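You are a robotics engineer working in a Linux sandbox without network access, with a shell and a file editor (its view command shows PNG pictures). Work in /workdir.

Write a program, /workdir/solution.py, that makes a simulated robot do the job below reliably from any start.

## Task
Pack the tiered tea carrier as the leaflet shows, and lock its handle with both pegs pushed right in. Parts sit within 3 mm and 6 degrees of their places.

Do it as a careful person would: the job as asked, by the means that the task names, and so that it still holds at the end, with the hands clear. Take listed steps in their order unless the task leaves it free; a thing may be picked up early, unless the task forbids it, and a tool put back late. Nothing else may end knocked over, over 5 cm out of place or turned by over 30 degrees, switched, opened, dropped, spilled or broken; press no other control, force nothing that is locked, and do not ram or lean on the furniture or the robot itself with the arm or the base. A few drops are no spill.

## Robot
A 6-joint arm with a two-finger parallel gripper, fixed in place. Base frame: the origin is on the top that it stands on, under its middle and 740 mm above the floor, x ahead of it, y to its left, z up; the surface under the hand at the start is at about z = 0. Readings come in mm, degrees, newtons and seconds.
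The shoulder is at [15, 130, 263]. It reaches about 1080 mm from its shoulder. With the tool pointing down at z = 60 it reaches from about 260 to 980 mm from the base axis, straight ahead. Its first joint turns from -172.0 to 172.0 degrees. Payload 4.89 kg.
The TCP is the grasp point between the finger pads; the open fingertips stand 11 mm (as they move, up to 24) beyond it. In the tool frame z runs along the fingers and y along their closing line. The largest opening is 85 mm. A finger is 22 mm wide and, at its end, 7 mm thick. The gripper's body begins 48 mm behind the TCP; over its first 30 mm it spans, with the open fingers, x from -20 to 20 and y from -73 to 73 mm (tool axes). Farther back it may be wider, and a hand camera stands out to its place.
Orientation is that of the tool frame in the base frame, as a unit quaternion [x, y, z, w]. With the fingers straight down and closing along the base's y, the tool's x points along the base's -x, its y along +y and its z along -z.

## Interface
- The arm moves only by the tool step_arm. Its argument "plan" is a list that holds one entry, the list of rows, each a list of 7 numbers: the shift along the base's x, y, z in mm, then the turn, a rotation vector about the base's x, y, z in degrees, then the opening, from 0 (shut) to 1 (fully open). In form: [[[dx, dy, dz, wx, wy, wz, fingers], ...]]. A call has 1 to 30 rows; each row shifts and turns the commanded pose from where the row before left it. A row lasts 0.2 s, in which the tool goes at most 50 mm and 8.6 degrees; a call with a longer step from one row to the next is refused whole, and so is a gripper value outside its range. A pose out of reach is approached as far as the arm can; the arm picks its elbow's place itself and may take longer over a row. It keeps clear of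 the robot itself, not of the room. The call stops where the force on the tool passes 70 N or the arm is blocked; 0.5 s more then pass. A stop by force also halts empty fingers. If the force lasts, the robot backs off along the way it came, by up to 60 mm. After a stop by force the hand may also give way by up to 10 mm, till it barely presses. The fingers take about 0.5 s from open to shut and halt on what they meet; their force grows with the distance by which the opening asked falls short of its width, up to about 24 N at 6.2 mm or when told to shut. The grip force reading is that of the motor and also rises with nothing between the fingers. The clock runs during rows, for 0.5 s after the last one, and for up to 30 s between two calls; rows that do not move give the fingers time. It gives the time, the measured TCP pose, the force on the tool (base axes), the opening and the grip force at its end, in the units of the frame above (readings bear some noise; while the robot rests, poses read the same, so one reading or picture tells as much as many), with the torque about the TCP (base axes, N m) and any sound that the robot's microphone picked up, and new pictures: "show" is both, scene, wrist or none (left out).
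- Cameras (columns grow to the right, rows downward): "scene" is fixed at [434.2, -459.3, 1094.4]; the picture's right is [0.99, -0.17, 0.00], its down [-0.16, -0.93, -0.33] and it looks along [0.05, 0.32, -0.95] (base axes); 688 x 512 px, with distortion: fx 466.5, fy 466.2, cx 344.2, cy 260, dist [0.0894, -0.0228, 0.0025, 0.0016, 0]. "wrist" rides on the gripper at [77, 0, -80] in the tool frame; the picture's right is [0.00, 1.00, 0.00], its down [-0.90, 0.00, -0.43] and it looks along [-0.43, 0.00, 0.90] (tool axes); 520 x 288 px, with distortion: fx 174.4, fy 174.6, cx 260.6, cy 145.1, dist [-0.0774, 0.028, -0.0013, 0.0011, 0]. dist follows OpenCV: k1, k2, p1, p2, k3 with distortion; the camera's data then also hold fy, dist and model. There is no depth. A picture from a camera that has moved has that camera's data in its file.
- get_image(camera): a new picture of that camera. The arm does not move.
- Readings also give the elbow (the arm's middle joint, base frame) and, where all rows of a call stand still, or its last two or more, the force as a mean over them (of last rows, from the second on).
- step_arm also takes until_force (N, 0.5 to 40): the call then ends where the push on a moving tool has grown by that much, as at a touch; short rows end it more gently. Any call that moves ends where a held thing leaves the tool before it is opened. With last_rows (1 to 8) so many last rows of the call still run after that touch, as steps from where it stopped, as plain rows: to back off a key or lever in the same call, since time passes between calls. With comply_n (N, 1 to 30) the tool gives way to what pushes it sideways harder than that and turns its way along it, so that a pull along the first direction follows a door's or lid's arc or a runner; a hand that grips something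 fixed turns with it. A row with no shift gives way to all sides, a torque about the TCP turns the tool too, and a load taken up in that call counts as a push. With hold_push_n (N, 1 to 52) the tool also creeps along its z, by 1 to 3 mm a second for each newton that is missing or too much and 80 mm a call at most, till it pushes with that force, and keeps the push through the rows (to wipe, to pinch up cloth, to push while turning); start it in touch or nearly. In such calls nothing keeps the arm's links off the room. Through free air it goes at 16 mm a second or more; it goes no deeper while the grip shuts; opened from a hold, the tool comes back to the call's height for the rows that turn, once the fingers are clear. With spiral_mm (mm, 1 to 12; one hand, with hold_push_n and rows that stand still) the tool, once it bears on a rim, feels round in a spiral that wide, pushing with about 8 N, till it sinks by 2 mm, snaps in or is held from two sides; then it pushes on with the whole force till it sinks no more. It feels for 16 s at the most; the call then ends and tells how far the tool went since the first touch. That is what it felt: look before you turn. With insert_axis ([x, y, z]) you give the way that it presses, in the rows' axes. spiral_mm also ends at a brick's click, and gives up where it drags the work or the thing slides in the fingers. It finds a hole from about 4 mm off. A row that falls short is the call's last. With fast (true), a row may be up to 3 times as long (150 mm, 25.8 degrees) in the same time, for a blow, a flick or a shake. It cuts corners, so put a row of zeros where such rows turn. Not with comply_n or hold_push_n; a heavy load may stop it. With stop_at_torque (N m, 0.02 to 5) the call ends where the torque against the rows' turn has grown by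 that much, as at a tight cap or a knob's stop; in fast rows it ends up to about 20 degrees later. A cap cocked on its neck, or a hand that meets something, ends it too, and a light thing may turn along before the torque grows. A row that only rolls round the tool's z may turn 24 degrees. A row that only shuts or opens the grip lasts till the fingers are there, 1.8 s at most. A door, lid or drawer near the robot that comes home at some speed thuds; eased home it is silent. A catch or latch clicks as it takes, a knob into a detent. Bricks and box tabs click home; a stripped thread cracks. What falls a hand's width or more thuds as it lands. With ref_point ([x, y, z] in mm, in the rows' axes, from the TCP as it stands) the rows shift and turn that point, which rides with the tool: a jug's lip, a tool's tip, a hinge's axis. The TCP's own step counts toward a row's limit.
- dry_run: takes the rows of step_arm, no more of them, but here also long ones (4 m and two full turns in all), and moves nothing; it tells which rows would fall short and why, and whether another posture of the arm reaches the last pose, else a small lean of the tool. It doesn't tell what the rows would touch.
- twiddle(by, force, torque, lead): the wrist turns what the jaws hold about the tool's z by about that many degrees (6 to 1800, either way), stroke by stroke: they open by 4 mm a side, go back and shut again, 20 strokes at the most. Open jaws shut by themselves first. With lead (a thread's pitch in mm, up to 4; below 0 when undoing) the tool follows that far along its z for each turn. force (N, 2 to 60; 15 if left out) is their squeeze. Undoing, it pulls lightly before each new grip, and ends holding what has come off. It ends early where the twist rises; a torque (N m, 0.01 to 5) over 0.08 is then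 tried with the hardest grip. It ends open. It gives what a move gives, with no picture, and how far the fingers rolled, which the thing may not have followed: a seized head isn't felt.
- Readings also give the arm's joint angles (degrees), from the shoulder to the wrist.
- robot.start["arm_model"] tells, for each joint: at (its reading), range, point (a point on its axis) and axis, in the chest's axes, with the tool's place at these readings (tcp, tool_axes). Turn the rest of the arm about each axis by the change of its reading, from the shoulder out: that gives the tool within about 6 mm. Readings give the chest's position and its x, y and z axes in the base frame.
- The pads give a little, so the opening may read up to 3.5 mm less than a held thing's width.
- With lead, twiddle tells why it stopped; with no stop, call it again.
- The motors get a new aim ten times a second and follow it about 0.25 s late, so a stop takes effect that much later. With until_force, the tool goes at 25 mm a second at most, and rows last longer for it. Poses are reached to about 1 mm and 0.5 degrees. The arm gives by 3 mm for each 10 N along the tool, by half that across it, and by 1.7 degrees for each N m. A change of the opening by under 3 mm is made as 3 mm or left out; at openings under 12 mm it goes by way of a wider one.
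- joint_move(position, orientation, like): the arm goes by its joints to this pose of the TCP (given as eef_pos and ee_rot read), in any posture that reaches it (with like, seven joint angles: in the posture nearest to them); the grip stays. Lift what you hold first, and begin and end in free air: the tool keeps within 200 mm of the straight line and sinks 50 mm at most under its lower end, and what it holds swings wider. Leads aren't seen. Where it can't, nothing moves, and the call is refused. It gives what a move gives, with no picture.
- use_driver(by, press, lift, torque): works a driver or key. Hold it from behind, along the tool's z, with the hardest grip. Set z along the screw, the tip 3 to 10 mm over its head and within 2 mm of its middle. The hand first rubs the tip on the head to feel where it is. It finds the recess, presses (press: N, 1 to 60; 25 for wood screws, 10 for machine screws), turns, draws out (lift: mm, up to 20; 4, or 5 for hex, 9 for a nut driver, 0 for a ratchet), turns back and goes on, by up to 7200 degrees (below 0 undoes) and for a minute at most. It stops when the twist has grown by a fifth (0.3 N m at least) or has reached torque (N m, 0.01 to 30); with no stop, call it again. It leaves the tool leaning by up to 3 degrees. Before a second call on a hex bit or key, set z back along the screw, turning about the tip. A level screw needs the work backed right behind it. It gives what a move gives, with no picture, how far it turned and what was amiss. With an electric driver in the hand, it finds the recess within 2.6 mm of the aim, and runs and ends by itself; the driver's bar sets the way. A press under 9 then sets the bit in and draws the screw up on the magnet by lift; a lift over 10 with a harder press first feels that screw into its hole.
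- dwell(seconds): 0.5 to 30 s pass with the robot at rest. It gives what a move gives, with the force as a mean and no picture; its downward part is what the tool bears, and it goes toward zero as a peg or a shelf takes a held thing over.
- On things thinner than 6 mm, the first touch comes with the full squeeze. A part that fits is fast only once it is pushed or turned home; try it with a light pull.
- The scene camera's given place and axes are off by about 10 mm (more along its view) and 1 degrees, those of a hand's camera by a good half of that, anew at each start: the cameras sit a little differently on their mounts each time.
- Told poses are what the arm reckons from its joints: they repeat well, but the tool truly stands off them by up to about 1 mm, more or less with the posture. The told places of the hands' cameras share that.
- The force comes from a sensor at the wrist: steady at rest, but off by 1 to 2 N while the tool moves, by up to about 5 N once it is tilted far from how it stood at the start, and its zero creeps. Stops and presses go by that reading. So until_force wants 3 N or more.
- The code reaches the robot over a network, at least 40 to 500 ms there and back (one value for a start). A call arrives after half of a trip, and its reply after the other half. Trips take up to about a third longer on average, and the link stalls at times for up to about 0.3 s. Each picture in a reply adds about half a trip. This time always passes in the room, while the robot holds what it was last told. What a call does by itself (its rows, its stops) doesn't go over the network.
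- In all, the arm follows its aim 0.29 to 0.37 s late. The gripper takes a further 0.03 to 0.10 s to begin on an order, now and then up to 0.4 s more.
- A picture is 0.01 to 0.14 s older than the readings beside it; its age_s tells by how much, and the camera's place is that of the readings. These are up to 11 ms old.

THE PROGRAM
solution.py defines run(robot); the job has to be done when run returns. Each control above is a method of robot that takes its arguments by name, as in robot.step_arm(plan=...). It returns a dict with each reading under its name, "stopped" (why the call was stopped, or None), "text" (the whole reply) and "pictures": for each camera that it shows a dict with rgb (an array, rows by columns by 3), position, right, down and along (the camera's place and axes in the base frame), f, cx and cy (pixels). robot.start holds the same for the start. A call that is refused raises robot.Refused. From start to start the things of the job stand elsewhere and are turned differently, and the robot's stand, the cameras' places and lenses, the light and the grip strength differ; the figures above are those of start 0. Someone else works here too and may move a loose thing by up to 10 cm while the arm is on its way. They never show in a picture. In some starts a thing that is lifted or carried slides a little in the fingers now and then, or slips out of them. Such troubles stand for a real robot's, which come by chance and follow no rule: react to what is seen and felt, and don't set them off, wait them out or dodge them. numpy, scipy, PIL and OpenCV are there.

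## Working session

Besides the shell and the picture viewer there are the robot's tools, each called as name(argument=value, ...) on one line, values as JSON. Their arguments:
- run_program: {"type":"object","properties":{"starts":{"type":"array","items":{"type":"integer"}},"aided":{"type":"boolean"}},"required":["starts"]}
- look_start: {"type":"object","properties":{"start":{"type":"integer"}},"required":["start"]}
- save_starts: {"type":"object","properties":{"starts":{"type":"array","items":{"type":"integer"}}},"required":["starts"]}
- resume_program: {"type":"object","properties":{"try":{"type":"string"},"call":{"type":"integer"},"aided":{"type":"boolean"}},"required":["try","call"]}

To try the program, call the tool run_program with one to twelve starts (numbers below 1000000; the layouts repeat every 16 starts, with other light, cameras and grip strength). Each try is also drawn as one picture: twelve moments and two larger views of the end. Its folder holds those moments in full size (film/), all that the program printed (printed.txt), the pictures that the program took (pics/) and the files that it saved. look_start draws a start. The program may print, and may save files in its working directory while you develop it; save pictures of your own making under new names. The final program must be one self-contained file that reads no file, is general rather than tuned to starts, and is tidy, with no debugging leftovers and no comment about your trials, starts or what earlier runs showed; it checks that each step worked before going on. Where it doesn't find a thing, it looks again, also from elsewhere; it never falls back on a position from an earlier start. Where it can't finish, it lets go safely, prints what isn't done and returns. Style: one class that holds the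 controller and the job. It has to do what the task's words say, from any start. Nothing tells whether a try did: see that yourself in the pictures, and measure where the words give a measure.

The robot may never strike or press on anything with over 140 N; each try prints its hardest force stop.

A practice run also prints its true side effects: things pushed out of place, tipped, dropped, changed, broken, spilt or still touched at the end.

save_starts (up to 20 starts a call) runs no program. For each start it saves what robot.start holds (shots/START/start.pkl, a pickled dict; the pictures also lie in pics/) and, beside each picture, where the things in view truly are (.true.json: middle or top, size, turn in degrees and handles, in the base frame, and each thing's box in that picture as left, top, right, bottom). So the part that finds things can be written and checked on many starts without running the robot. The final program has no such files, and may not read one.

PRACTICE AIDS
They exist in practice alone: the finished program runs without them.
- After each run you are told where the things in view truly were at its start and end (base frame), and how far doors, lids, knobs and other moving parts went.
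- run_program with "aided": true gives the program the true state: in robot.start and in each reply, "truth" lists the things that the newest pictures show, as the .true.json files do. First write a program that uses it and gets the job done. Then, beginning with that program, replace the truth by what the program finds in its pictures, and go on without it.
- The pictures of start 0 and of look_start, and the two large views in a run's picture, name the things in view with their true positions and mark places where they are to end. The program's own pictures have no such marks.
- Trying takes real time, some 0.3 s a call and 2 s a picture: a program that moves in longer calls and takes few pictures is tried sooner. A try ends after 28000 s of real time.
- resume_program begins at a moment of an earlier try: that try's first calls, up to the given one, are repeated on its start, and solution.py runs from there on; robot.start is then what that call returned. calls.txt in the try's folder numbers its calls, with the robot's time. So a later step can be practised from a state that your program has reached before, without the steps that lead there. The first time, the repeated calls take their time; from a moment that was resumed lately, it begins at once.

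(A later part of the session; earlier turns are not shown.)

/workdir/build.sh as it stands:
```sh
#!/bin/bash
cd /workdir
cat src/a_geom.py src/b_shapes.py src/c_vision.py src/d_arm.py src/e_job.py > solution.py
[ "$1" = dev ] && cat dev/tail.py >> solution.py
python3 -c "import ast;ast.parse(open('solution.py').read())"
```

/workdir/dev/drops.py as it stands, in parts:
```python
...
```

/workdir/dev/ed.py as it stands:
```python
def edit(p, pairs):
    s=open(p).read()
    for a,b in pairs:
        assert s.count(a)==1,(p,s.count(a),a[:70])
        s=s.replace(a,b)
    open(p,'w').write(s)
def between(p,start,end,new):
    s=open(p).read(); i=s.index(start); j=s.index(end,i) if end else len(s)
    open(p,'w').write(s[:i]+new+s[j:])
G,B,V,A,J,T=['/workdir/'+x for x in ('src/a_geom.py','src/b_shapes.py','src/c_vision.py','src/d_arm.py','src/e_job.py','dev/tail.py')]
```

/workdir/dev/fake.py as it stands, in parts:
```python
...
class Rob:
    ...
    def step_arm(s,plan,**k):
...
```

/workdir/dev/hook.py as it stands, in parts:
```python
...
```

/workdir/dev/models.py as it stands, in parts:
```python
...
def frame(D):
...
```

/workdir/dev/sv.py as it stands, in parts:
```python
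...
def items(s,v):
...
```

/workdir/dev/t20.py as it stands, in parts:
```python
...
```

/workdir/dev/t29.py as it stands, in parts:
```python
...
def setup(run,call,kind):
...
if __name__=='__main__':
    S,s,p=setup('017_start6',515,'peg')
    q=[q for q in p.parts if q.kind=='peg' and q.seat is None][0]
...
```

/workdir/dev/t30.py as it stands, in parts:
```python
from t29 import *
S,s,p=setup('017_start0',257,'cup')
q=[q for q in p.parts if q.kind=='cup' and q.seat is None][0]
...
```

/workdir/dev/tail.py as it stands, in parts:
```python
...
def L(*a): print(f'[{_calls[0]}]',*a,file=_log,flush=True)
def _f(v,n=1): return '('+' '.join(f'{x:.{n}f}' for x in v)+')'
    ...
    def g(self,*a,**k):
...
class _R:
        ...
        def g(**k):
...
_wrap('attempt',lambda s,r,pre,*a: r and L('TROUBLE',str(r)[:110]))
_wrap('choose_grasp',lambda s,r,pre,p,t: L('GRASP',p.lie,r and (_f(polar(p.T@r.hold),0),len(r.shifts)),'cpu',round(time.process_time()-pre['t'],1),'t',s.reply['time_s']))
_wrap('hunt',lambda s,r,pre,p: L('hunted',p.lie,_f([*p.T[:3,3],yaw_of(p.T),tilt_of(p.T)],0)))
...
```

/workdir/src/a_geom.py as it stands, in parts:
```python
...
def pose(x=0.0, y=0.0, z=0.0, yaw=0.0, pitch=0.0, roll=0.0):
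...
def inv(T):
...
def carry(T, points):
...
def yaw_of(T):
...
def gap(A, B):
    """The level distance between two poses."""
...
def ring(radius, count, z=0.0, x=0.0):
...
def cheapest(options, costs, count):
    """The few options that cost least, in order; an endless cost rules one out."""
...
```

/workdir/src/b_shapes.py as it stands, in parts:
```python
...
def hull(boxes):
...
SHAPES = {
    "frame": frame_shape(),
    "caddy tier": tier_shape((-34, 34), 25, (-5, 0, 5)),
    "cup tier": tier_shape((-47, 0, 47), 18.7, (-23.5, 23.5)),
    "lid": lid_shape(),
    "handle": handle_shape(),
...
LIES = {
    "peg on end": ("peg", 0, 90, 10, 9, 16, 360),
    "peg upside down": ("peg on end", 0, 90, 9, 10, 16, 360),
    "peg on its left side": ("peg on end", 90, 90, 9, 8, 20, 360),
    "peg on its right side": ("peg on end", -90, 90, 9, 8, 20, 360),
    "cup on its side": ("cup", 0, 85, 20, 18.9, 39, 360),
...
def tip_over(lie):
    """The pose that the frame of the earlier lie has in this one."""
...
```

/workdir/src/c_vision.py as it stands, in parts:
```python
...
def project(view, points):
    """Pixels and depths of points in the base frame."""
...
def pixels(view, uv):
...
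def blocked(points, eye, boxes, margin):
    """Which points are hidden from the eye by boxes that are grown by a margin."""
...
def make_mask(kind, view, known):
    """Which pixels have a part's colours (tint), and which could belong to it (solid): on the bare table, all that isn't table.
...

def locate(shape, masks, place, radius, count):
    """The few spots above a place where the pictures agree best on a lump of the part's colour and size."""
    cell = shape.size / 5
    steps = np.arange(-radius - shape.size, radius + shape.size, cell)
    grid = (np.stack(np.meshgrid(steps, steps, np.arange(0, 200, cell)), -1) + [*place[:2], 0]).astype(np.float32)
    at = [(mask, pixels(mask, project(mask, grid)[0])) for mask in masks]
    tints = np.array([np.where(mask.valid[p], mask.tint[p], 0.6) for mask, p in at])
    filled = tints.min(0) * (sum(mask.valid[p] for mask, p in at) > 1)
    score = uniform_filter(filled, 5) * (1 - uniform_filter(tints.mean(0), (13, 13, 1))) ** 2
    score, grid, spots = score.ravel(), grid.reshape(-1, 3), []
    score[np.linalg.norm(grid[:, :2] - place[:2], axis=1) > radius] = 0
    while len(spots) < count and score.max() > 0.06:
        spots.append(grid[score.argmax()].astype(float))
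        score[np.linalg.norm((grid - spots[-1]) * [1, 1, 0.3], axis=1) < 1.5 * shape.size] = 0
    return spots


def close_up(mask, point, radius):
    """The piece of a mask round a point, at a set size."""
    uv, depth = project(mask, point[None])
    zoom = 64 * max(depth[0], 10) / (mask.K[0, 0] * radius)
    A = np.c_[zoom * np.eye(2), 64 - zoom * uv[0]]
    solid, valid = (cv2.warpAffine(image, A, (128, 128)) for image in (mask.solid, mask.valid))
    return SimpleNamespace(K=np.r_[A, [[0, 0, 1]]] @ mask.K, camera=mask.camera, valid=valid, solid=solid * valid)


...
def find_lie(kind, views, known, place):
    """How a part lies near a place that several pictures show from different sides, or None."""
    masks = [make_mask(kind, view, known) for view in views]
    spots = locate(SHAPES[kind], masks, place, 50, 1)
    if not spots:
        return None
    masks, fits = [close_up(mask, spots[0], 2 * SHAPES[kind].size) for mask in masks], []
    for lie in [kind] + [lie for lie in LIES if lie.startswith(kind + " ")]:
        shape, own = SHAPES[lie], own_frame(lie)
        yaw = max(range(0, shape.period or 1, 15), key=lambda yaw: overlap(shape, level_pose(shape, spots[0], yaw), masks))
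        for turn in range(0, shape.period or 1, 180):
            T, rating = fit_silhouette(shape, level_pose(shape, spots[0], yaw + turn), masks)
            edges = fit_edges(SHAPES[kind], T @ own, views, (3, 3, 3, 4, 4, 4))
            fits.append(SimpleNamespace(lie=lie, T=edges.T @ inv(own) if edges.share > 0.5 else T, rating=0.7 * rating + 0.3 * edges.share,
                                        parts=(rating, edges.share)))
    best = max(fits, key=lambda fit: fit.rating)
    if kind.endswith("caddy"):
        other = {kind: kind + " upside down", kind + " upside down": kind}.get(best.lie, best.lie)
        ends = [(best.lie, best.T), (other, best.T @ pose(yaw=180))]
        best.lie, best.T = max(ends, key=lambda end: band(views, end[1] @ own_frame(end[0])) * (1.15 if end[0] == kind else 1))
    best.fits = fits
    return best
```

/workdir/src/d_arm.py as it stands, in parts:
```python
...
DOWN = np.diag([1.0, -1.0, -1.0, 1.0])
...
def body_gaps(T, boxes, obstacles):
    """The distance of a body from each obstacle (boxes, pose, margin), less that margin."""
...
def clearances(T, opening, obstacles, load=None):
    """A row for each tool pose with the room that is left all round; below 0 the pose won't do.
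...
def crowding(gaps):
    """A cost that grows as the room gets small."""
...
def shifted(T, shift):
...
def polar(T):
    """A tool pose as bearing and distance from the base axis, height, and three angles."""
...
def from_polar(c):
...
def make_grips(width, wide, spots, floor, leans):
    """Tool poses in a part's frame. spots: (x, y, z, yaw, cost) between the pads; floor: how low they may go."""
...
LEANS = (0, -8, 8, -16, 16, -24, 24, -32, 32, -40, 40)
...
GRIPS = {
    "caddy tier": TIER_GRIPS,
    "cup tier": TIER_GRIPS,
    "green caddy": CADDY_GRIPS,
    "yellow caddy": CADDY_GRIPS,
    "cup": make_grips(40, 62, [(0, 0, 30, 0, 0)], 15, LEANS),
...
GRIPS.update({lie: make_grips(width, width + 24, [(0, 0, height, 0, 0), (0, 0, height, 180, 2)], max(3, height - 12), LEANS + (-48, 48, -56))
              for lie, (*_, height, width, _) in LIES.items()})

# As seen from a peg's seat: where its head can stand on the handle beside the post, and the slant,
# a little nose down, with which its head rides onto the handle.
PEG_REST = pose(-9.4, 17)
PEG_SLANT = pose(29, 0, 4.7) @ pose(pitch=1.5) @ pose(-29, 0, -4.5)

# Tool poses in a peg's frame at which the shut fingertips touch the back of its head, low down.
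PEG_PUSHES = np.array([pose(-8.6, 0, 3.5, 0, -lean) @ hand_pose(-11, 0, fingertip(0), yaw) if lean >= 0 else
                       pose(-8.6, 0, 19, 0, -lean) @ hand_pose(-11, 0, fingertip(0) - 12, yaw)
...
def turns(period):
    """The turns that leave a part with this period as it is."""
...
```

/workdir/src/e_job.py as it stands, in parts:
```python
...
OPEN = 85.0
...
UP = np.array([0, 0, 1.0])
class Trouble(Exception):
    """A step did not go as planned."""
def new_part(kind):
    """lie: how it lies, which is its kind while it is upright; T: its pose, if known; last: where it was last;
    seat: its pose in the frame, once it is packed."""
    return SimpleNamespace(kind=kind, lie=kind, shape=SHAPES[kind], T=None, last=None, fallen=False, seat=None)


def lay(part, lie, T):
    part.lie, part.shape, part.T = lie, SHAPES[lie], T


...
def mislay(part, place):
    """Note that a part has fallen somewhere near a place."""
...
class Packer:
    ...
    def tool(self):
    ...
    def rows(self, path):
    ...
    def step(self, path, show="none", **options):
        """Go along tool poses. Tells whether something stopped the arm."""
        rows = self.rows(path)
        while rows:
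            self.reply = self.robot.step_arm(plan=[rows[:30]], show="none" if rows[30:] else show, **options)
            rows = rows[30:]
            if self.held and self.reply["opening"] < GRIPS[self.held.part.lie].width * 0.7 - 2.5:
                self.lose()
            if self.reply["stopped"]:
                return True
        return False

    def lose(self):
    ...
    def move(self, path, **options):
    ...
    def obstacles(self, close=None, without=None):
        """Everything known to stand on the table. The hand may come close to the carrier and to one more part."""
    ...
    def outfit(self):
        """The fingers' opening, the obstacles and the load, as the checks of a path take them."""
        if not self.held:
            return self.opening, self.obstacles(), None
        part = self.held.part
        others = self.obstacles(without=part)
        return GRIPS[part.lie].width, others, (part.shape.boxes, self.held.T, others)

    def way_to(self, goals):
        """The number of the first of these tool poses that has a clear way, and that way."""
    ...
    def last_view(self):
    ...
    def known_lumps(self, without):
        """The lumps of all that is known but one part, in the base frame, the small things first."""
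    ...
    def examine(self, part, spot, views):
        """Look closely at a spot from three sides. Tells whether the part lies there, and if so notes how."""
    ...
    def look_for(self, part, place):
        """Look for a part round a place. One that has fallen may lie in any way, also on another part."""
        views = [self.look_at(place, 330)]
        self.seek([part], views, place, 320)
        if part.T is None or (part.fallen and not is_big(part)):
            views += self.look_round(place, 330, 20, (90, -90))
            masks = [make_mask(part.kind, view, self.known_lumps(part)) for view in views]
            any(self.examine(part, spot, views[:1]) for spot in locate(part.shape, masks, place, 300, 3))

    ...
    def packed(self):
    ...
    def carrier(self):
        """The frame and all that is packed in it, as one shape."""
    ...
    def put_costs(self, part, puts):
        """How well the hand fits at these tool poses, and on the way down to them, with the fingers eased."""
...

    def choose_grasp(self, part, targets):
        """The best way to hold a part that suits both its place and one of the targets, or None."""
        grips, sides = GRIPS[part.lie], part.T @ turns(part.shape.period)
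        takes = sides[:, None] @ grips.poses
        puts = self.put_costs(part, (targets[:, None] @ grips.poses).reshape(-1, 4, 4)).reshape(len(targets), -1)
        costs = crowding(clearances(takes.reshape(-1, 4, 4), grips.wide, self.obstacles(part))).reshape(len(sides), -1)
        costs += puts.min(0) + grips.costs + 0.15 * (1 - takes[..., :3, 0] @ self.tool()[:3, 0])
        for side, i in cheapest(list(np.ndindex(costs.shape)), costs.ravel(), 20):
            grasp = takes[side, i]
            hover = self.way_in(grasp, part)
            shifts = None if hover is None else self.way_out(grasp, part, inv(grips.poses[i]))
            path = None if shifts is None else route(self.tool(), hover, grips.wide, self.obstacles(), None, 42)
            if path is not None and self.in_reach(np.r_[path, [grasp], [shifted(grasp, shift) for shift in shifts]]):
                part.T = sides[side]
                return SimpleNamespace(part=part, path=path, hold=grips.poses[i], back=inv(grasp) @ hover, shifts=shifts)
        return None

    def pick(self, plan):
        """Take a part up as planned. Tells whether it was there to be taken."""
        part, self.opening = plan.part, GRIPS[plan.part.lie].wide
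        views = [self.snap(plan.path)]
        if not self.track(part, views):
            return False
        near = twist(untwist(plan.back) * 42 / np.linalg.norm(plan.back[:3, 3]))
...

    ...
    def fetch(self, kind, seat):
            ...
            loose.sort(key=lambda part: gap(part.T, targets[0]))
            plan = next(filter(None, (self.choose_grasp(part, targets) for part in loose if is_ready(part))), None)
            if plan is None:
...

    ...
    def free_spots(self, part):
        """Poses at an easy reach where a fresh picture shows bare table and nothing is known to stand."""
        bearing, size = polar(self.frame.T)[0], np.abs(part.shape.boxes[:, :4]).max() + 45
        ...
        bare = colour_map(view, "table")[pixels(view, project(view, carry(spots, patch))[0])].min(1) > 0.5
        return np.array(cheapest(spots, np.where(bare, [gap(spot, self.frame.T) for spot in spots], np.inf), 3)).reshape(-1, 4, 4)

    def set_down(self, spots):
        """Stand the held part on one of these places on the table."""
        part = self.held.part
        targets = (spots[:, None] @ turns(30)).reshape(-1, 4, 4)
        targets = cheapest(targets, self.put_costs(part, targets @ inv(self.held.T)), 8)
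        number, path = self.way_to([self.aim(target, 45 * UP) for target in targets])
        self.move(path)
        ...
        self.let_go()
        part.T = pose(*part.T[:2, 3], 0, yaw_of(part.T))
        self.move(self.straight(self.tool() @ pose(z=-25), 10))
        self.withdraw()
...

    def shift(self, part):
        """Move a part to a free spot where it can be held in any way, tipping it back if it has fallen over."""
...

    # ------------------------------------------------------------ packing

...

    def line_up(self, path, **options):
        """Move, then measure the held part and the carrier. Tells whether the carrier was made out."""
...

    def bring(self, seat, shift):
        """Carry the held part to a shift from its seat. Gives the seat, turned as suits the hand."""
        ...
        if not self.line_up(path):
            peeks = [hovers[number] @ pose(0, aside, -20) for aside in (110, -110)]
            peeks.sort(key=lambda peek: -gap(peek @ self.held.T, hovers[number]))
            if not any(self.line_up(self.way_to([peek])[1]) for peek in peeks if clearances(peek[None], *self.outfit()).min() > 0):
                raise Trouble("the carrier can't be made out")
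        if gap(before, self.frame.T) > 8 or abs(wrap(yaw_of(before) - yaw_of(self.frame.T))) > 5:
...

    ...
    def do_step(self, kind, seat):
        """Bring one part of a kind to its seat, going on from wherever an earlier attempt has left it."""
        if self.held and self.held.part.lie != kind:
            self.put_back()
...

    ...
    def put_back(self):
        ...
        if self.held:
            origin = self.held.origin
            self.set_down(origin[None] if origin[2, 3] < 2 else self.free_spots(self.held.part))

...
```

```bash
cd /workdir/dev && cp -r ../src src_017 && python3 - <<'EOF'
exec(open('/workdir/dev/ed.py').read())
between(V,'def locate(','def close_up(','''def locate(shape, masks, known, place, radius, count):
    """The few spots round a place where the pictures agree best on a lump of the part's colour and size
    that rests on the table or on a known thing."""
    cell, reach = shape.size / 5, shape.size + 5
    steps = np.arange(-radius - shape.size, radius + shape.size, cell)
    grid = (np.stack(np.meshgrid(steps, steps, np.arange(0, 200, cell)), -1) + [*place[:2], 0]).astype(np.float32)
    at = [(mask, pixels(mask, project(mask, grid)[0])) for mask in masks]
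    tint = np.mean([np.where(mask.valid[p], mask.tint[p], 0.6) for mask, p in at], axis=0)
    solid = np.min([np.where(mask.valid[p], mask.solid[p], 0.6) for mask, p in at], axis=0)
    filled = tint * solid * (sum(mask.valid[p] for mask, p in at) > 1)
    score = uniform_filter(filled, 5) * (1 - uniform_filter(tint, (13, 13, 1))) ** 2
    grid, score, spots = grid[score > 0.06].astype(float), score[score > 0.06], []
    support = np.min([grid[:, 2]] + [np.linalg.norm(grid - grid.clip(lumps.min((0, 1)), lumps.max((0, 1))), axis=1) for lumps in known], axis=0)
    score *= (support < reach) & (np.linalg.norm(grid[:, :2] - place[:2], axis=1) < radius)
    while len(spots) < count and score.any():
        spots.append(grid[score.argmax()])
        score[np.linalg.norm((grid - spots[-1]) * [1, 1, 0.3], axis=1) < 1.5 * shape.size] = 0
    return spots


''')
edit(V,[("spots = locate(SHAPES[kind], masks, place, 50, 1)","spots = locate(SHAPES[kind], masks, known, place, 50, 1)")])
edit(A,[('''              for lie, (*_, height, width, _) in LIES.items()})
''','''              for lie, (*_, height, width, _) in LIES.items()})

# Holds from end to end, for a part that lies too close to something for its usual ones.
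CROSS_GRIPS = {lie: make_grips(width, width + 20, [(x, 0, floor + 9, yaw, 0) for yaw in (90, -90)], floor, LEANS)
               for lie, x, width, floor in (("peg", 0, 17.5, 10), ("peg on end", 0, 20, 3), ("peg upside down", -12.7, 43, 3),
                                            ("peg on its left side", -12.7, 43, 2), ("peg on its right side", -12.7, 43, 2),
                                            ("cup on its side", 3, 34.5, 2), ("green caddy on its side", 0, 33, 12),
                                            ("yellow caddy on its side", 0, 33, 12))}
''')])
s=open(J).read()
s=s.replace('GRIPS[self.held.part.lie]','self.held.part.grips').replace('GRIPS[plan.part.lie]','plan.part.grips').replace('GRIPS[part.lie]','part.grips')
open(J,'w').write(s)
edit(J,[
('''    return SimpleNamespace(kind=kind, lie=kind, shape=SHAPES[kind], T=None, last=None, fallen=False, seat=None)''',
 '''    part = SimpleNamespace(kind=kind, last=None, fallen=False, seat=None)
    lay(part, kind, None)
    return part'''),
("    part.lie, part.shape, part.T = lie, SHAPES[lie], T","    part.lie, part.shape, part.grips, part.T = lie, SHAPES[lie], GRIPS.get(lie), T"),
('''            masks = [make_mask(part.kind, view, self.known_lumps(part)) for view in views]
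            any(self.examine(part, spot, views[:1]) for spot in locate(part.shape, masks, place, 300, 3))''',
 '''            known = self.known_lumps(part)
            spots = locate(part.shape, [make_mask(part.kind, view, known) for view in views], known, place, 300, 3)
            any(self.examine(part, spot, views[:1]) for spot in spots)'''),
('''        opening, others = part.grips.width + 9, self.obstacles(without=part)
        return crowding(np.min([clearances(shifted(puts, lift * UP), opening, others) for lift in (0, 25, 60, 110)], axis=0)) if len(puts) else []
''','''        opening, others, flat = part.grips.width + 9, self.obstacles(without=part), puts.reshape(-1, 4, 4)
        gaps = np.min([clearances(shifted(flat, lift * UP), opening, others) for lift in (0, 25, 60, 110)], axis=0)
        return crowding(gaps).reshape(puts.shape[:-2])
'''),
('''        puts = self.put_costs(part, (targets[:, None] @ grips.poses).reshape(-1, 4, 4)).reshape(len(targets), -1)
''','''        puts = self.put_costs(part, targets[:, None] @ grips.poses)
'''),
('''        if abs(self.reply["opening"] - part.grips.width) > 4:
''','''        if abs(self.reply["opening"] - part.grips.width) > 4:
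            mislay(part, part.T[:3, 3])
'''),
('''        """Poses at an easy reach where a fresh picture shows bare table and nothing is known to stand."""''',
 '''        """Poses, turned in all ways, at an easy reach where a fresh picture shows bare table and nothing is known to stand."""'''),
('''        return np.array(cheapest(spots, np.where(bare, [gap(spot, self.frame.T) for spot in spots], np.inf), 3)).reshape(-1, 4, 4)
''','''        if not bare.any():
            raise Trouble(f"there is no room for the {part.kind}")
        spots = cheapest(spots, np.where(bare, [gap(spot, self.frame.T) for spot in spots], np.inf), 12)[::3]
        return np.concatenate([spot @ turns(30) for spot in spots])
'''),
('''    def set_down(self, spots):
        """Stand the held part on one of these places on the table."""
        part = self.held.part
        targets = (spots[:, None] @ turns(30)).reshape(-1, 4, 4)
        targets = cheapest(targets, self.put_costs(part, targets @ inv(self.held.T)), 8)
''','''    def set_down(self, spots):
        """Stand the held part on the table in one of these poses."""
        part = self.held.part
        targets = cheapest(spots, self.put_costs(part, spots @ inv(self.held.T)), 8)
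'''),
('''        part.T = pose(*part.T[:2, 3], 0, yaw_of(part.T))
''','''        lay(part, part.lie, pose(*part.T[:2, 3], 0, yaw_of(part.T)))
'''),
('''self.set_down(origin[None] if origin[2, 3] < 2 else self.free_spots(self.held.part))''',
 '''self.set_down(origin @ turns(part.shape.period) if origin[2, 3] < 2 and not part.fallen else self.free_spots(part))'''),
('''            origin = self.held.origin
''','''            part, origin = self.held.part, self.held.origin
'''),
('''        if self.held and self.held.part.lie != kind:''','''        if self.held and self.held.part.grips is not GRIPS[kind]:'''),
])
between(J,'    def shift(self, part):','    # ------------------------------------------------------------ packing','''    def transfer(self, part, spots, lie, tip=np.eye(4)):
        """Move a part to one of these poses, tipping it into a lie on the way. Tells whether there was a way to do so."""
        plan = self.choose_grasp(part, spots @ inv(tip))
        if plan and self.pick(plan):
            self.held.T = self.held.T @ tip
            part.lie, part.shape, part.T = lie, SHAPES[lie], part.T @ tip
            self.set_down(spots)
        return bool(plan)

    def shift(self, part):
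        """Move a part to a free spot where it can be held in any way. One that has fallen over is tipped back,
        or else put where that can be done."""
        lay(part, part.lie, part.T)
        spots = self.free_spots(part)
        if part.lie in LIES:
            tip, holds = tip_over(part.lie), part.grips.poses
            if self.transfer(part, spots, LIES[part.lie][0], tip):
                return
            costs = self.put_costs(part, spots[:, None] @ holds) + self.put_costs(part, spots[:, None] @ inv(tip) @ holds).min(0)
            spots = spots[np.argsort(costs.min(1))[:10]]
        for part.grips in filter(None, (part.grips, CROSS_GRIPS.get(part.lie))):
            if self.transfer(part, spots, part.lie):
                return
        mislay(part, part.T[:3, 3])
        raise Trouble(f"there is no way to hold the {part.kind}")

''')
edit(J,[('''            peeks = [hovers[number] @ pose(0, aside, -20) for aside in (110, -110)]
            peeks.sort(key=lambda peek: -gap(peek @ self.held.T, hovers[number]))
            if not any(self.line_up(self.way_to([peek])[1]) for peek in peeks if clearances(peek[None], *self.outfit()).min() > 0):
''','''            peeks = self.peeks()
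            if not any(self.line_up(self.way_to(peeks[first::3])[1]) for first in range(3)):
'''),
('''    def bring(self, seat, shift):''','''    def peeks(self):
        """Tool poses nearby, the best first, from which the hand and the held part hide little of the carrier."""
        view, edges = self.last_view(), carry(self.frame.T, self.carrier().edges[::4, :3])
        place, into = view.tool[:3, 3], inv(view.tool @ self.held.T)
        goals, costs = [], []
        for shift, turn in itertools.product(np.vstack([ring(70, 8, 20), ring(120, 12, 20)]), (0, -45, 45, -90, 90)):
            goals.append(pose(*place + shift, turn) @ pose(*-place) @ view.tool)
            points = carry(view.tool @ inv(goals[-1]), edges)
            hidden = blocked(carry(into, points), (into @ view.camera)[:3, 3], self.held.part.shape.boxes, 3)
            costs.append(abs(turn) / 90 - 8 * (view.valid[pixels(view, project(view, points)[0])] * ~hidden).mean())
        return cheapest(goals, costs + crowding(clearances(np.array(goals), *self.outfit())), 12)

    def bring(self, seat, shift):''')])
EOF
export OMP_NUM_THREADS=1 OPENBLAS_NUM_THREADS=1; cat > t32.py <<'EOF'
from t29 import *
for l in LIES:
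    b=hull(SHAPES[l].boxes)[0]; L=SHAPES[l].lumps; print(l,b.round(1),L.min((0,1)).round(1),L.max((0,1)).round(1))
EOF
python3 t32.py; grep -n "grips" ../src/e_job.py | head -40
```

```text
peg on end [-9.6  9.6 -7.6  7.6  0.4 43. ] [-9.6 -7.6  0.4] [ 9.6  7.6 43. ]
peg upside down [-34.    8.6  -7.6   7.6   0.4  19.6] [-34.   -7.6   0.4] [ 8.6  7.6 19.6]
peg on its left side [-34.    8.6  -9.6   9.6   0.4  15.6] [-34.   -9.6   0.4] [ 8.6  9.6 15.6]
peg on its right side [-34.    8.6  -9.6   9.6   0.4  15.6] [-34.   -9.6   0.4] [ 8.6  9.6 15.6]
cup on its side [-13.4  21.1 -17.   17.    1.2  36.9] [-14.7 -19.7   0.2] [21.1 19.7 39.6]
cup upside down [-17.  17. -17.  17.   1.  33.] [-19.7 -19.7   0. ] [19.7 19.7 33. ]
green caddy on its side [-16.5  16.5 -21.6  21.6   2.1  45.3] [-16.5 -23.4   0.3] [16.5 23.4 47.1]
green caddy upside down [-21.6  21.6 -21.6  21.6  -0.   33. ] [-23.4 -23.4  -0. ] [23.4 23.4 33. ]
yellow caddy on its side [-16.5  16.5 -21.6  21.6   2.1  45.3] [-16.5 -23.4   0.3] [16.5 23.4 47.1]
yellow caddy upside down [-21.6  21.6 -21.6  21.6  -0.   33. ] [-23.4 -23.4  -0. ] [23.4 23.4 33. ]
26:    part.lie, part.shape, part.grips, part.T = lie, SHAPES[lie], GRIPS.get(lie), T
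76:            if self.held and self.reply["opening"] < self.held.part.grips.width * 0.7 - 2.5:
115:        return part.grips.width, others, (part.shape.boxes, self.held.T, others)
360:        grips, others = part.grips, self.obstacles(without=part)
367:                gaps = clearances(np.array([shifted(grasp, shift) for shift in shifts]), grips.width, others, load)
376:            if clearances(line(grasp, hover, 10, True), part.grips.wide, self.obstacles(part)).min() > 0:
382:        opening, others, flat = part.grips.width + 9, self.obstacles(without=part), puts.reshape(-1, 4, 4)
388:        grips, sides = part.grips, part.T @ turns(part.shape.period)
389:        takes = sides[:, None] @ grips.poses
390:        puts = self.put_costs(part, targets[:, None] @ grips.poses)
391:        costs = crowding(clearances(takes.reshape(-1, 4, 4), grips.wide, self.obstacles(part))).reshape(len(sides), -1)
392:        costs += puts.min(0) + grips.costs + 0.15 * (1 - takes[..., :3, 0] @ self.tool()[:3, 0])
396:            shifts = None if hover is None else self.way_out(grasp, part, inv(grips.poses[i]))
397:            path = None if shifts is None else route(self.tool(), hover, grips.wide, self.obstacles(), None, 42)
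400:                return SimpleNamespace(part=part, path=path, hold=grips.poses[i], back=inv(grasp) @ hover, shifts=shifts)
405:        part, self.opening = plan.part, plan.part.grips.wide
423:        if abs(self.reply["opening"] - part.grips.width) > 4:
470:        self.grip(part.grips.width + 9)
520:            tip, holds = tip_over(part.lie), part.grips.poses
525:        for part.grips in filter(None, (part.grips, CROSS_GRIPS.get(part.lie))):
662:        if self.held and self.held.part.grips is not GRIPS[kind]:
```

```bash
cd /workdir/dev && python3 - <<'EOF'
exec(open('/workdir/dev/ed.py').read())
edit(J,[
('''    part = SimpleNamespace(kind=kind, last=None, fallen=False, seat=None)
    lay(part, kind, None)
    return part''','''    return SimpleNamespace(kind=kind, lie=kind, shape=SHAPES[kind], T=None, last=None, fallen=False, grips=None, seat=None)'''),
("    seat: its pose in the frame, once it is packed.","    grips: the ways to hold it that were last chosen from; seat: its pose in the frame, once it is packed."),
("    part.lie, part.shape, part.grips, part.T = lie, SHAPES[lie], GRIPS.get(lie), T","    part.lie, part.shape, part.T = lie, SHAPES[lie], T"),
('''    def choose_grasp(self, part, targets):
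        """The best way to hold a part that suits both its place and one of the targets, or None."""
        grips, sides = part.grips, part.T @ turns(part.shape.period)
''','''    def choose_grasp(self, part, grips, targets):
        """The best of these ways to hold a part that suits both its place and one of the targets, or None."""
        part.grips, sides = grips, part.T @ turns(part.shape.period)
'''),
("self.choose_grasp(part, targets) for part","self.choose_grasp(part, GRIPS[kind], targets) for part"),
("        lay(part, part.lie, pose(*part.T[:2, 3], 0, yaw_of(part.T)))\n","        part.T = pose(*part.T[:2, 3], 0, yaw_of(part.T))\n"),
])
between(J,'    def transfer(self','    # ------------------------------------------------------------ packing','''    def transfer(self, part, grips, spots, lie, tip=np.eye(4)):
        """Move a part to one of these poses, tipping it into a lie on the way. Tells whether there was a way to do so."""
        plan = self.choose_grasp(part, grips, spots @ inv(tip))
        if plan and self.pick(plan):
            self.held.T = self.held.T @ tip
            lay(part, lie, part.T @ tip)
            self.set_down(spots)
        return bool(plan)

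    def shift(self, part):
        """Move a part to a free spot where it can be held in any way. One that has fallen over is tipped back,
        or else put where that can be done."""
        usual, spots = GRIPS[part.lie], self.free_spots(part)
        if part.lie in LIES:
            tip = tip_over(part.lie)
            if self.transfer(part, usual, spots, LIES[part.lie][0], tip):
                return
            costs = self.put_costs(part, spots[:, None] @ usual.poses) + self.put_costs(part, spots[:, None] @ inv(tip) @ usual.poses).min(0)
            spots = spots[np.argsort(costs.min(1))[:10]]
        if not any(self.transfer(part, grips, spots, part.lie) for grips in (usual, CROSS_GRIPS.get(part.lie)) if grips):
            mislay(part, part.T[:3, 3])
            raise Trouble(f"there is no way to hold the {part.kind}")

''')
edit(T,[("lambda s,r,pre,p,t: L('GRASP',p.lie,r and","lambda s,r,pre,p,g,t: L('GRASP',p.lie,g.width,r and")])
EOF
export OMP_NUM_THREADS=1 OPENBLAS_NUM_THREADS=1; cat > t33.py <<'EOF'
from t29 import *
def trial(run,call,kind,lie,T):
    S,s,p=setup(run,call,kind)
    q=[q for q in p.parts if q.kind==kind and q.seat is None][0]; lay(q,lie,T)
    def fs(part):
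        bearing, size = polar(p.frame.T)[0], np.abs(part.shape.boxes[:, :4]).max() + 45
        spots = from_polar([(bearing + aside, radius, 0, 0, 0, 0) for aside in range(-50, 51, 7) for radius in range(420, 741, 40)]) @ DOWN
        spots = spots[body_gaps(spots, np.array([[-size, size, -size, size, 0, 50]]), p.obstacles(without=part)).min(1) > 0]
        spots = cheapest(spots, [gap(spot, p.frame.T) for spot in spots], 12)[::3]
        return np.concatenate([spot @ turns(30) for spot in spots])
    p.free_spots=fs
    def pick(plan): p.held=SimpleNamespace(part=q,T=inv(plan.hold)); print('  pick',q.lie,q.grips.width,polar(q.T@plan.hold).round(),end=' '); return True
    def sd(spots):
        t=cheapest(spots,p.put_costs(q,spots@inv(p.held.T)),8)[0]; q.T=t; print('-> ',q.lie,t[:2,3].round(),round(yaw_of(t)),polar(t@inv(p.held.T)).round()); p.held=None
    p.pick=pick; p.set_down=sd
    print(lie,T[:2,3],round(yaw_of(T)))
    for i in range(5):
        t0=time.time()
        try: p.shift(q)
        except Trouble as e: print(e); break
        if q.lie==kind: break
trial('017_start0',257,'cup','cup on its side',pose(594,-105,0,44))
trial('017_start6',515,'peg','peg on end',pose(645,306,0,-59))
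trial('017_start6',515,'peg','peg on end',pose(272,408,0,180))
S,s,p=setup('017_start6',515,'peg'); F=p.frame.T
for lie in ['peg']+[l for l in LIES if l.startswith('peg')]:
    trial('017_start6',515,'peg',lie,F@pose(0,95,0,10))
EOF
python3 t33.py; python3 t22.py peg,cup,caddy
```

```text
cup on its side [ 594. -105.] 44
  pick cup on its side 34.5 [-11. 549.  26. 134. -16.   0.] ->  cup on its side [ 551. -309.] 90 [-32. 582.  26. 180. -16.   0.]
  pick cup on its side 39 [-33. 585.  30.  90. -40.   0.] ->  cup [444. 170.] 60 [ 25. 429.  30.  60.  45.  -0.]
peg on end [645. 306.] -59
  pick peg on end 16 [ 28. 660.  27. -59.   0.   0.] ->  peg on end [643. 387.] 120 [ 34. 700.  27. 120.   0.   0.]
  pick peg on end 16 [ 32. 699.  27. 120. -48.   0.] ->  peg [643. 387.] -60 [ 32. 699.  30. -60.  42.   0.]
peg on end [272. 408.] 180
  pick peg on end 16 [ 63. 460.  27. 180.   0.   0.] ->  peg on end [643. 387.] 120 [ 34. 700.  27. 120.   0.   0.]
  pick peg on end 16 [ 32. 699.  27. 120. -48.   0.] ->  peg [643. 387.] -60 [ 32. 699.  30. -60.  42.   0.]
peg [380.39362009 379.33337644] 93
  pick peg 17.5 [  50.  493.   35. -177.   16.   -0.] ->  peg [279. 404.] 90 [ 62. 458.  36. 180.  16.   0.]
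peg on end [380.39362009 379.33337644] 93
  pick peg on end 20 [  50.  493.   28. -177.   16.   -0.] ->  peg on end [436. 188.] 150 [  26.  416.   28. -120.   16.    0.]
  pick peg on end 16 [ 24. 431.  27. 150. -48.   0.] ->  peg [643. 387.] -60 [ 32. 699.  30. -60.  42.   0.]
peg upside down [380.39362009 379.33337644] 93
  pick peg upside down 43 [  49.  485.   25. -177.   16.   -0.] ->  peg upside down [531. 167.] -150 [ 19. 513.  26. -60.  16.  -0.]
  pick peg upside down 16 [  20.  518.   27. -150.  -48.    0.] ->  peg on end [279. 404.] 120 [ 63. 469.  28. 120.  42.   0.]
  pick peg on end 16 [ 59. 450.  27. 120. -48.   0.] ->  peg [643. 387.] -60 [ 32. 699.  30. -60.  42.   0.]
peg on its left side [380.39362009 379.33337644] 93
  pick peg on its left side 43 [  49.  485.   24. -177.   16.   -0.] ->  peg on its left side [531. 167.] -150 [ 19. 513.  25. -60.  16.  -0.]
  pick peg on its left side 20 [  20.  520.   27. -150.  -48.    0.] ->  peg on end [531. 167.] 30 [ 17. 504.  30. -60.  42.   0.]
  pick peg on end 16 [ 19. 480.  27.  30. -48.   0.] ->  peg [643. 387.] -60 [ 32. 699.  30. -60.  42.   0.]
peg on its right side [380.39362009 379.33337644] 93
  pick peg on its right side 43 [  49.  485.   24. -177.   16.   -0.] ->  peg on its right side [531. 167.] -150 [ 19. 513.  25. -60.  16.  -0.]
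  pick peg on its right side 20 [  20.  520.   27. -150.  -48.    0.] ->  peg on end [531. 167.] -150 [ 17. 504.  30. -60.  42.   0.]
  pick peg on end 16 [  20.  520.   27. -150.  -48.    0.] ->  peg [643. 387.] -60 [ 32. 699.  30. -60.  42.   0.]
BAD 11 32 peg 0 10 |  upside down 177 [-24, -54, 27] 0.48 [0.58 0.25]  on its right side 0.48 2.2s
ok  11 100 cup 180 17 |  upside down 179 [1, 0, 4] 0.64 [0.88 0.08]  0.63 0.8s
NONE 4 103 cup 0 29
BAD 5 112 yellow caddy 180 17 |  2 [0, 0, 0] 0.84 [0.84 0.85]  upside down 0.81 0.8s
BAD 6 65 cup 85 18 |  upside down 180 [7, 10, 19] 0.47 [0.62 0.14]  0.46 0.8s
BAD 7 83 cup 85 19 |  on its side 85 [14, 15, -1] 0.54 [0.69 0.21]  upside down 0.53 0.8s
48 52
```

```bash
cd /workdir && cat > dev/hook_tilt.py <<'EOF'
_rng=np.random.default_rng(); _dropped=set(); _which={int(_rng.choice([2,3])),int(_rng.choice([5,6,7])),10,11}
_bring=Packer.bring
def _drop_bring(self,seat,shift):
    part=self.held.part; n=len(self.packed())
    if n in _dropped or n not in _which: return _bring(self,seat,shift)
    _dropped.add(n)
    goals=[]
    for _ in range(300):
        a=_rng.uniform(0,6.3); r=_rng.uniform(130,220); p=self.frame.T[:3,3]+[r*np.cos(a),r*np.sin(a),_rng.uniform(70,110)]
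        g=pose(*p,_rng.uniform(0,360),_rng.uniform(-60,-45),_rng.uniform(-35,35) if part.kind=='peg' else 0)@inv(self.held.T)
        if 400<polar(g)[1]<720 and clearances(g[None],OPEN,self.obstacles(without=part)).min()>5: goals.append(g)
    self.move(self.way_to(goals[:12])[1]); self.opening=OPEN
    self.reply=self.robot.step_arm(plan=[self.rows(np.array([self.tool()]*3))],show='none'); L('DROPPED',part.kind,_f(self.tool()[:3,3],0)); self.lose()
Packer.bring=_drop_bring
EOF
cp dev/hook_tilt.py dev/hook.py; ./build.sh dev
```

```text
(no output)
```

run_program(starts=[7,0,6,5,13,10], aided=true)

```text
start 7: the program ran to its end; ended at 1529 s after 612 calls; force stops 0; side effects: none; picture: runs/018_start7/film.png
truly, at the start (base frame, mm): carrier frame middle [454.0, -368.0, 84.0], turned -161.0 degrees; caddy tier middle [466.0, -166.0, 26.0], turned -82.0 degrees; green tea caddy middle [2.0, -381.0, 17.0], turned 154.0 degrees; yellow tea caddy middle [326.0, -173.0, 17.0], turned 177.0 degrees; cup tier middle [212.0, -228.0, 26.0], turned -87.0 degrees; tasting cup middle [296.0, -954.0, 17.0], turned 171.0 degrees; tasting cup middle [105.0, -877.0, 17.0], turned -33.0 degrees; tasting cup middle [12.0, -676.0, 17.0], turned 92.0 degrees; carrier lid middle [318.0, -625.0, 16.0], turned -7.0 degrees; carrier handle middle [118.0, -459.0, 26.0], turned -111.0 degrees; locking peg middle [244.0, -510.0, 10.0], turned 120.0 degrees; locking peg middle [285.0, -738.0, 10.0], turned 83.0 degrees
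truly, at the end (base frame, mm): carrier frame middle [453.0, -368.0, 84.0], turned -161.0 degrees; caddy tier middle [453.0, -368.0, 39.0], turned -161.0 degrees; cup tier middle [453.0, -369.0, 85.0], turned 19.0 degrees; carrier lid middle [453.0, -369.0, 121.0], turned 19.0 degrees; carrier handle middle [453.0, -368.0, 165.0], turned -161.0 degrees; locking peg middle [537.0, -339.0, 161.0], turned 19.0 degrees; locking peg middle [369.0, -397.0, 161.0], turned -161.0 degrees

start 0: the program ran to its end; ended at 1151 s after 411 calls; force stops 16, the hardest at 81 N; side effects: none; picture: runs/018_start0/film.png
truly, at the start (base frame, mm): carrier frame middle [523.0, -25.0, 84.0], turned 46.0 degrees; caddy tier middle [413.0, 185.0, 26.0], turned -90.0 degrees; green tea caddy middle [337.0, -29.0, 17.0], turned -76.0 degrees; yellow tea caddy middle [260.0, 300.0, 17.0], turned 5.0 degrees; cup tier middle [218.0, 104.0, 26.0], turned -40.0 degrees; tasting cup middle [729.0, -485.0, 17.0], turned 174.0 degrees; tasting cup middle [691.0, -370.0, 17.0], turned -95.0 degrees; tasting cup middle [798.0, -224.0, 17.0], turned 94.0 degrees; carrier lid middle [719.0, -125.0, 16.0], turned 136.0 degrees; carrier handle middle [317.0, -134.0, 26.0], turned 133.0 degrees; locking peg middle [458.0, -195.0, 10.0], turned 52.0 degrees; locking peg middle [533.0, -196.0, 10.0], turned -171.0 degrees
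truly, at the end (base frame, mm): carrier frame middle [523.0, -25.0, 84.0], turned 46.0 degrees; caddy tier middle [523.0, -25.0, 39.0], turned -134.0 degrees; green tea caddy middle [337.0, -29.0, 17.0], turned -76.0 degrees; yellow tea caddy middle [260.0, 300.0, 17.0], turned 5.0 degrees; cup tier middle [218.0, 104.0, 26.0], turned -40.0 degrees; tasting cup middle [729.0, -485.0, 17.0], turned 174.0 degrees; tasting cup middle [691.0, -370.0, 17.0], turned -95.0 degrees; tasting cup middle [798.0, -224.0, 17.0], turned 94.0 degrees; carrier lid middle [719.0, -125.0, 16.0], turned 136.0 degrees; carrier handle middle [317.0, -134.0, 26.0], turned 133.0 degrees; locking peg middle [458.0, -195.0, 10.0], turned 52.0 degrees; locking peg middle [533.0, -196.0, 10.0], turned -171.0 degrees; pale slat middle [-297.0, 750.0, 7.0], turned 45.0 degrees; pale slat middle [-260.0, 724.0, 7.0], turned 45.0 degrees; pale slat middle [-223.0, 699.0, 7.0], turned 45.0 degrees; dark slat middle [-204.0, 656.0, 7.0], turned 45.0 degrees
Not done, because there is no way to hold the caddy tier. Still to be packed: caddy tier, green caddy, yellow caddy, cup tier, cup, cup, cup, lid, handle, peg, peg.

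start 6: the program ran to its end; ended at 777 s after 299 calls; force stops 0; side effects: none; picture: runs/018_start6/film.png
truly, at the start (base frame, mm): carrier frame middle [473.0, 367.0, 84.0], turned 83.0 degrees; caddy tier middle [244.0, 446.0, 26.0], turned -174.0 degrees; green tea caddy middle [124.0, 200.0, 17.0], turned 142.0 degrees; yellow tea caddy middle [67.0, 375.0, 17.0], turned -99.0 degrees; cup tier middle [279.0, 215.0, 26.0], turned -14.0 degrees; tasting cup middle [894.0, 280.0, 17.0], turned 61.0 degrees; tasting cup middle [949.0, 419.0, 17.0], turned 121.0 degrees; tasting cup middle [704.0, 191.0, 17.0], turned -18.0 degrees; carrier lid middle [736.0, 362.0, 16.0], turned -156.0 degrees; carrier handle middle [568.0, 154.0, 26.0], turned 137.0 degrees; locking peg middle [596.0, 395.0, 10.0], turned -76.0 degrees; locking peg middle [786.0, 241.0, 10.0], turned -86.0 degrees
truly, at the end (base frame, mm): carrier frame middle [473.0, 367.0, 84.0], turned 83.0 degrees; caddy tier middle [473.0, 367.0, 39.0], turned -97.0 degrees; cup tier middle [473.0, 367.0, 85.0], turned 83.0 degrees; tasting cup middle [473.0, 367.0, 84.0], turned 119.0 degrees; tasting cup middle [467.0, 321.0, 84.0], turned 31.0 degrees; tasting cup middle [574.0, 368.0, 18.0], turned 90.0 degrees; carrier lid middle [736.0, 362.0, 16.0], turned -156.0 degrees; carrier handle middle [568.0, 154.0, 26.0], turned 137.0 degrees; locking peg middle [571.0, 339.0, 10.0], turned 180.0 degrees; locking peg middle [786.0, 241.0, 10.0], turned -86.0 degrees; tea carrier leaflet middle [805.0, 637.0, 133.0], turned -5.0 degrees
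Not done, because the arm was stopped (stopped in row 11: the force on the tool changed by as much as was asked; the commanded pose now lies on the row's line, as far along as the tool got). Still to be packed: cup, lid, handle, peg, peg.

start 5: the program ran to its end; ended at 1344 s after 532 calls; force stops 0; side effects: none; picture: runs/018_start5/film.png
truly, at the start (base frame, mm): carrier frame middle [587.0, -134.0, 84.0], turned 56.0 degrees; caddy tier middle [526.0, 83.0, 26.0], turned -37.0 degrees; green tea caddy middle [398.0, 180.0, 17.0], turned 97.0 degrees; yellow tea caddy middle [317.0, 111.0, 17.0], turned -75.0 degrees; cup tier middle [318.0, -71.0, 26.0], turned -45.0 degrees; tasting cup middle [794.0, -316.0, 17.0], turned -103.0 degrees; tasting cup middle [826.0, -513.0, 17.0], turned -115.0 degrees; tasting cup middle [941.0, -426.0, 17.0], turned -158.0 degrees; carrier lid middle [623.0, -417.0, 16.0], turned 148.0 degrees; carrier handle middle [353.0, -367.0, 26.0], turned 145.0 degrees; locking peg middle [516.0, -289.0, 10.0], turned 34.0 degrees; locking peg middle [672.0, -300.0, 10.0], turned 138.0 degrees
truly, at the end (base frame, mm): carrier frame middle [588.0, -133.0, 84.0], turned 56.0 degrees; caddy tier middle [587.0, -133.0, 39.0], turned -124.0 degrees; cup tier middle [587.0, -134.0, 85.0], turned -124.0 degrees; carrier lid middle [587.0, -134.0, 121.0], turned 55.0 degrees; carrier handle middle [588.0, -133.0, 165.0], turned -124.0 degrees; locking peg middle [637.0, -59.0, 161.0], turned 56.0 degrees; locking peg middle [539.0, -207.0, 161.0], turned -124.0 degrees

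start 13: the program ran to its end; ended at 1311 s after 467 calls; force stops 0; side effects: none; picture: runs/018_start13/film.png
truly, at the start (base frame, mm): carrier frame middle [467.0, -342.0, 84.0], turned -95.0 degrees; caddy tier middle [655.0, -527.0, 26.0], turned -60.0 degrees; green tea caddy middle [821.0, -413.0, 17.0], turned 68.0 degrees; yellow tea caddy middle [939.0, -293.0, 17.0], turned 61.0 degrees; cup tier middle [743.0, -192.0, 26.0], turned -171.0 degrees; tasting cup middle [350.0, -196.0, 17.0], turned 61.0 degrees; tasting cup middle [131.0, -292.0, 17.0], turned 116.0 degrees; tasting cup middle [249.0, -384.0, 17.0], turned -86.0 degrees; carrier lid middle [293.0, -59.0, 16.0], turned 179.0 degrees; carrier handle middle [509.0, -132.0, 26.0], turned 24.0 degrees; locking peg middle [359.0, -333.0, 10.0], turned 106.0 degrees; locking peg middle [269.0, -325.0, 10.0], turned 77.0 degrees; tea carrier leaflet middle [257.0, -561.0, 133.0], turned 180.0 degrees
truly, at the end (base frame, mm): carrier frame middle [467.0, -340.0, 84.0], turned -95.0 degrees; caddy tier middle [468.0, -340.0, 39.0], turned -95.0 degrees; cup tier middle [468.0, -340.0, 85.0], turned 86.0 degrees; carrier lid middle [468.0, -340.0, 121.0], turned 86.0 degrees; carrier handle middle [467.0, -341.0, 165.0], turned 85.0 degrees; locking peg middle [474.0, -252.0, 161.0], turned 85.0 degrees; locking peg middle [460.0, -429.0, 161.0], turned -95.0 degrees

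start 10: the program ran to its end; ended at 1429 s after 559 calls; force stops 0; side effects: none; picture: runs/018_start10/film.png
truly, at the start (base frame, mm): carrier frame middle [657.0, 384.0, 84.0], turned 85.0 degrees; caddy tier middle [303.0, 432.0, 26.0], turned -130.0 degrees; green tea caddy middle [-6.0, 252.0, 17.0], turned -24.0 degrees; yellow tea caddy middle [33.0, 354.0, 17.0], turned 132.0 degrees; cup tier middle [206.0, 172.0, 26.0], turned -25.0 degrees; tasting cup middle [871.0, 12.0, 17.0], turned 20.0 degrees; tasting cup middle [853.0, 318.0, 17.0], turned -140.0 degrees; tasting cup middle [910.0, 200.0, 17.0], turned -65.0 degrees; carrier lid middle [671.0, 36.0, 16.0], turned -162.0 degrees; carrier handle middle [479.0, 149.0, 26.0], turned 76.0 degrees; locking peg middle [635.0, 178.0, 10.0], turned -100.0 degrees; locking peg middle [791.0, 281.0, 10.0], turned 59.0 degrees
truly, at the end (base frame, mm): carrier frame middle [657.0, 383.0, 84.0], turned 85.0 degrees; caddy tier middle [657.0, 383.0, 39.0], turned -95.0 degrees; cup tier middle [658.0, 383.0, 85.0], turned -95.0 degrees; carrier lid middle [658.0, 383.0, 121.0], turned 85.0 degrees; carrier handle middle [657.0, 382.0, 165.0], turned 85.0 degrees; locking peg middle [664.0, 471.0, 161.0], turned 85.0 degrees; locking peg middle [649.0, 295.0, 161.0], turned -95.0 degrees; tea carrier leaflet middle [749.0, 611.0, 133.0], turned 1.0 degrees
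```

```bash
cd /workdir && grep -v thud runs/018_start0/log.txt | cut -c1-170 | sed -n 1,40p
```

```text
[12] mount (-2.5 3.2 -1.1)(-0.1 -0.2 -0.4) 4
[13] leaflet (832 36 -51)
[16] leaflet (836 16 -49)
[25] mount (-3.0 2.9 -0.5)(-0.1 -0.2 -0.4) 5
[25] stock [('frame', '(523 -25 46)'), ('caddy tier', '(412 185 90)'), ('green caddy', '(336 -29 -20)'), ('yellow caddy', '(260 300 -20)'), ('cup tier', '(217 104 141)'),
[26] GRASP caddy tier 6 ('(25 445 44 -90 -0 -0)', 1) cpu 0.3 t 92.7
[27]  track caddy tier True (0.4 -0.2 -0.0) 0.81
[28]  track caddy tier True (-0.1 -0.0 -0.0) 0.75
[30]  closed 6.0 (-0.2 -0.2 -0.3) 0.92/75
[33]  carrier (0.1 -0.3 0.0)(-0.0 0.0 0.0) True 0.95/42
[35] TROUBLE the caddy tier slipped out of the fingers
[51]  EXAM caddy tier 4 none (762 101 0) ([523.0, -25.0, 39.0], 0)
[66]  EXAM caddy tier 4 r0.61 tilt 9 z 71 | true tilt 0 z 39 err (-439 743 57)
[66] hunted caddy tier (88 719 71 49 9)
[67] GRASP caddy tier 6 ('(91 752 109 49 -7 -6)', 1) cpu 0.2 t 197.7
[68]  track caddy tier False False False
[82]  EXAM caddy tier 4 r0.73 tilt 8 z 223 | true tilt 0 z 39 err (-702 784 209)
[82] hunted caddy tier (-177 762 223 76 8)
[83] GRASP caddy tier 6 ('(104 768 269 76 -8 -2)', 1) cpu 0.4 t 237.0
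[86]  track caddy tier False False False
[99]  EXAM caddy tier 4 r0.71 tilt 20 z 175 | true tilt 0 z 39 err (-705 771 160)
[99] hunted caddy tier (-191 744 175 75 20)
[100] GRASP caddy tier 6 ('(104 756 200 -105 -10 -18)', 1) cpu 0.3 t 283.4
[102]  track caddy tier False False False
[114]  EXAM caddy tier 4 r0.72 tilt 10 z 216 | true tilt 0 z 39 err (-811 854 202)
[114] hunted caddy tier (-285 832 216 80 10)
[115] GRASP caddy tier 6 ('(110 871 265 80 -8 -6)', 3) cpu 0.5 t 323.6
[118]  track caddy tier False False False
[126] TROUBLE there is no clear way
[130]   stop: stopped in row 20: the force on the tool passed its limit at 70 N (the [('stops so far', '1, the hardest at 70 N')] (-1.8 -0.9 1.8) 72.0
[130] TROUBLE the arm was stopped (stopped in row 20: the force on the tool passed its limit at 70 N (the readings are from 
[130]  EXAM caddy tier 2 r0.76 tilt 0 z 226 | true tilt 0 z 39 err (-781 863 212)
[130] hunted caddy tier (-258 838 226 122 0)
[131] GRASP caddy tier 6 ('(114 887 271 122 -8 0)', 1) cpu 0.3 t 373.7
[132]   stop: None [('stops so far', '1, the hardest at 70 N')] (0.2 0.4 0.3) 30.4
[132]  track caddy tier False False False
[134]   stop: None [('stops so far', '1, the hardest at 70 N')] (0.1 -0.1 0.8) 84.8
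[136]   stop: None [('stops so far', '1, the hardest at 70 N')] (0.1 0.0 0.8) 84.8
[138]   stop: None [('stops so far', '1, the hardest at 70 N')] (-0.1 -0.5 0.7) 84.8
[140]   stop: None [('stops so far', '1, the hardest at 70 N')] (0.3 0.3 0.7) 84.8
```

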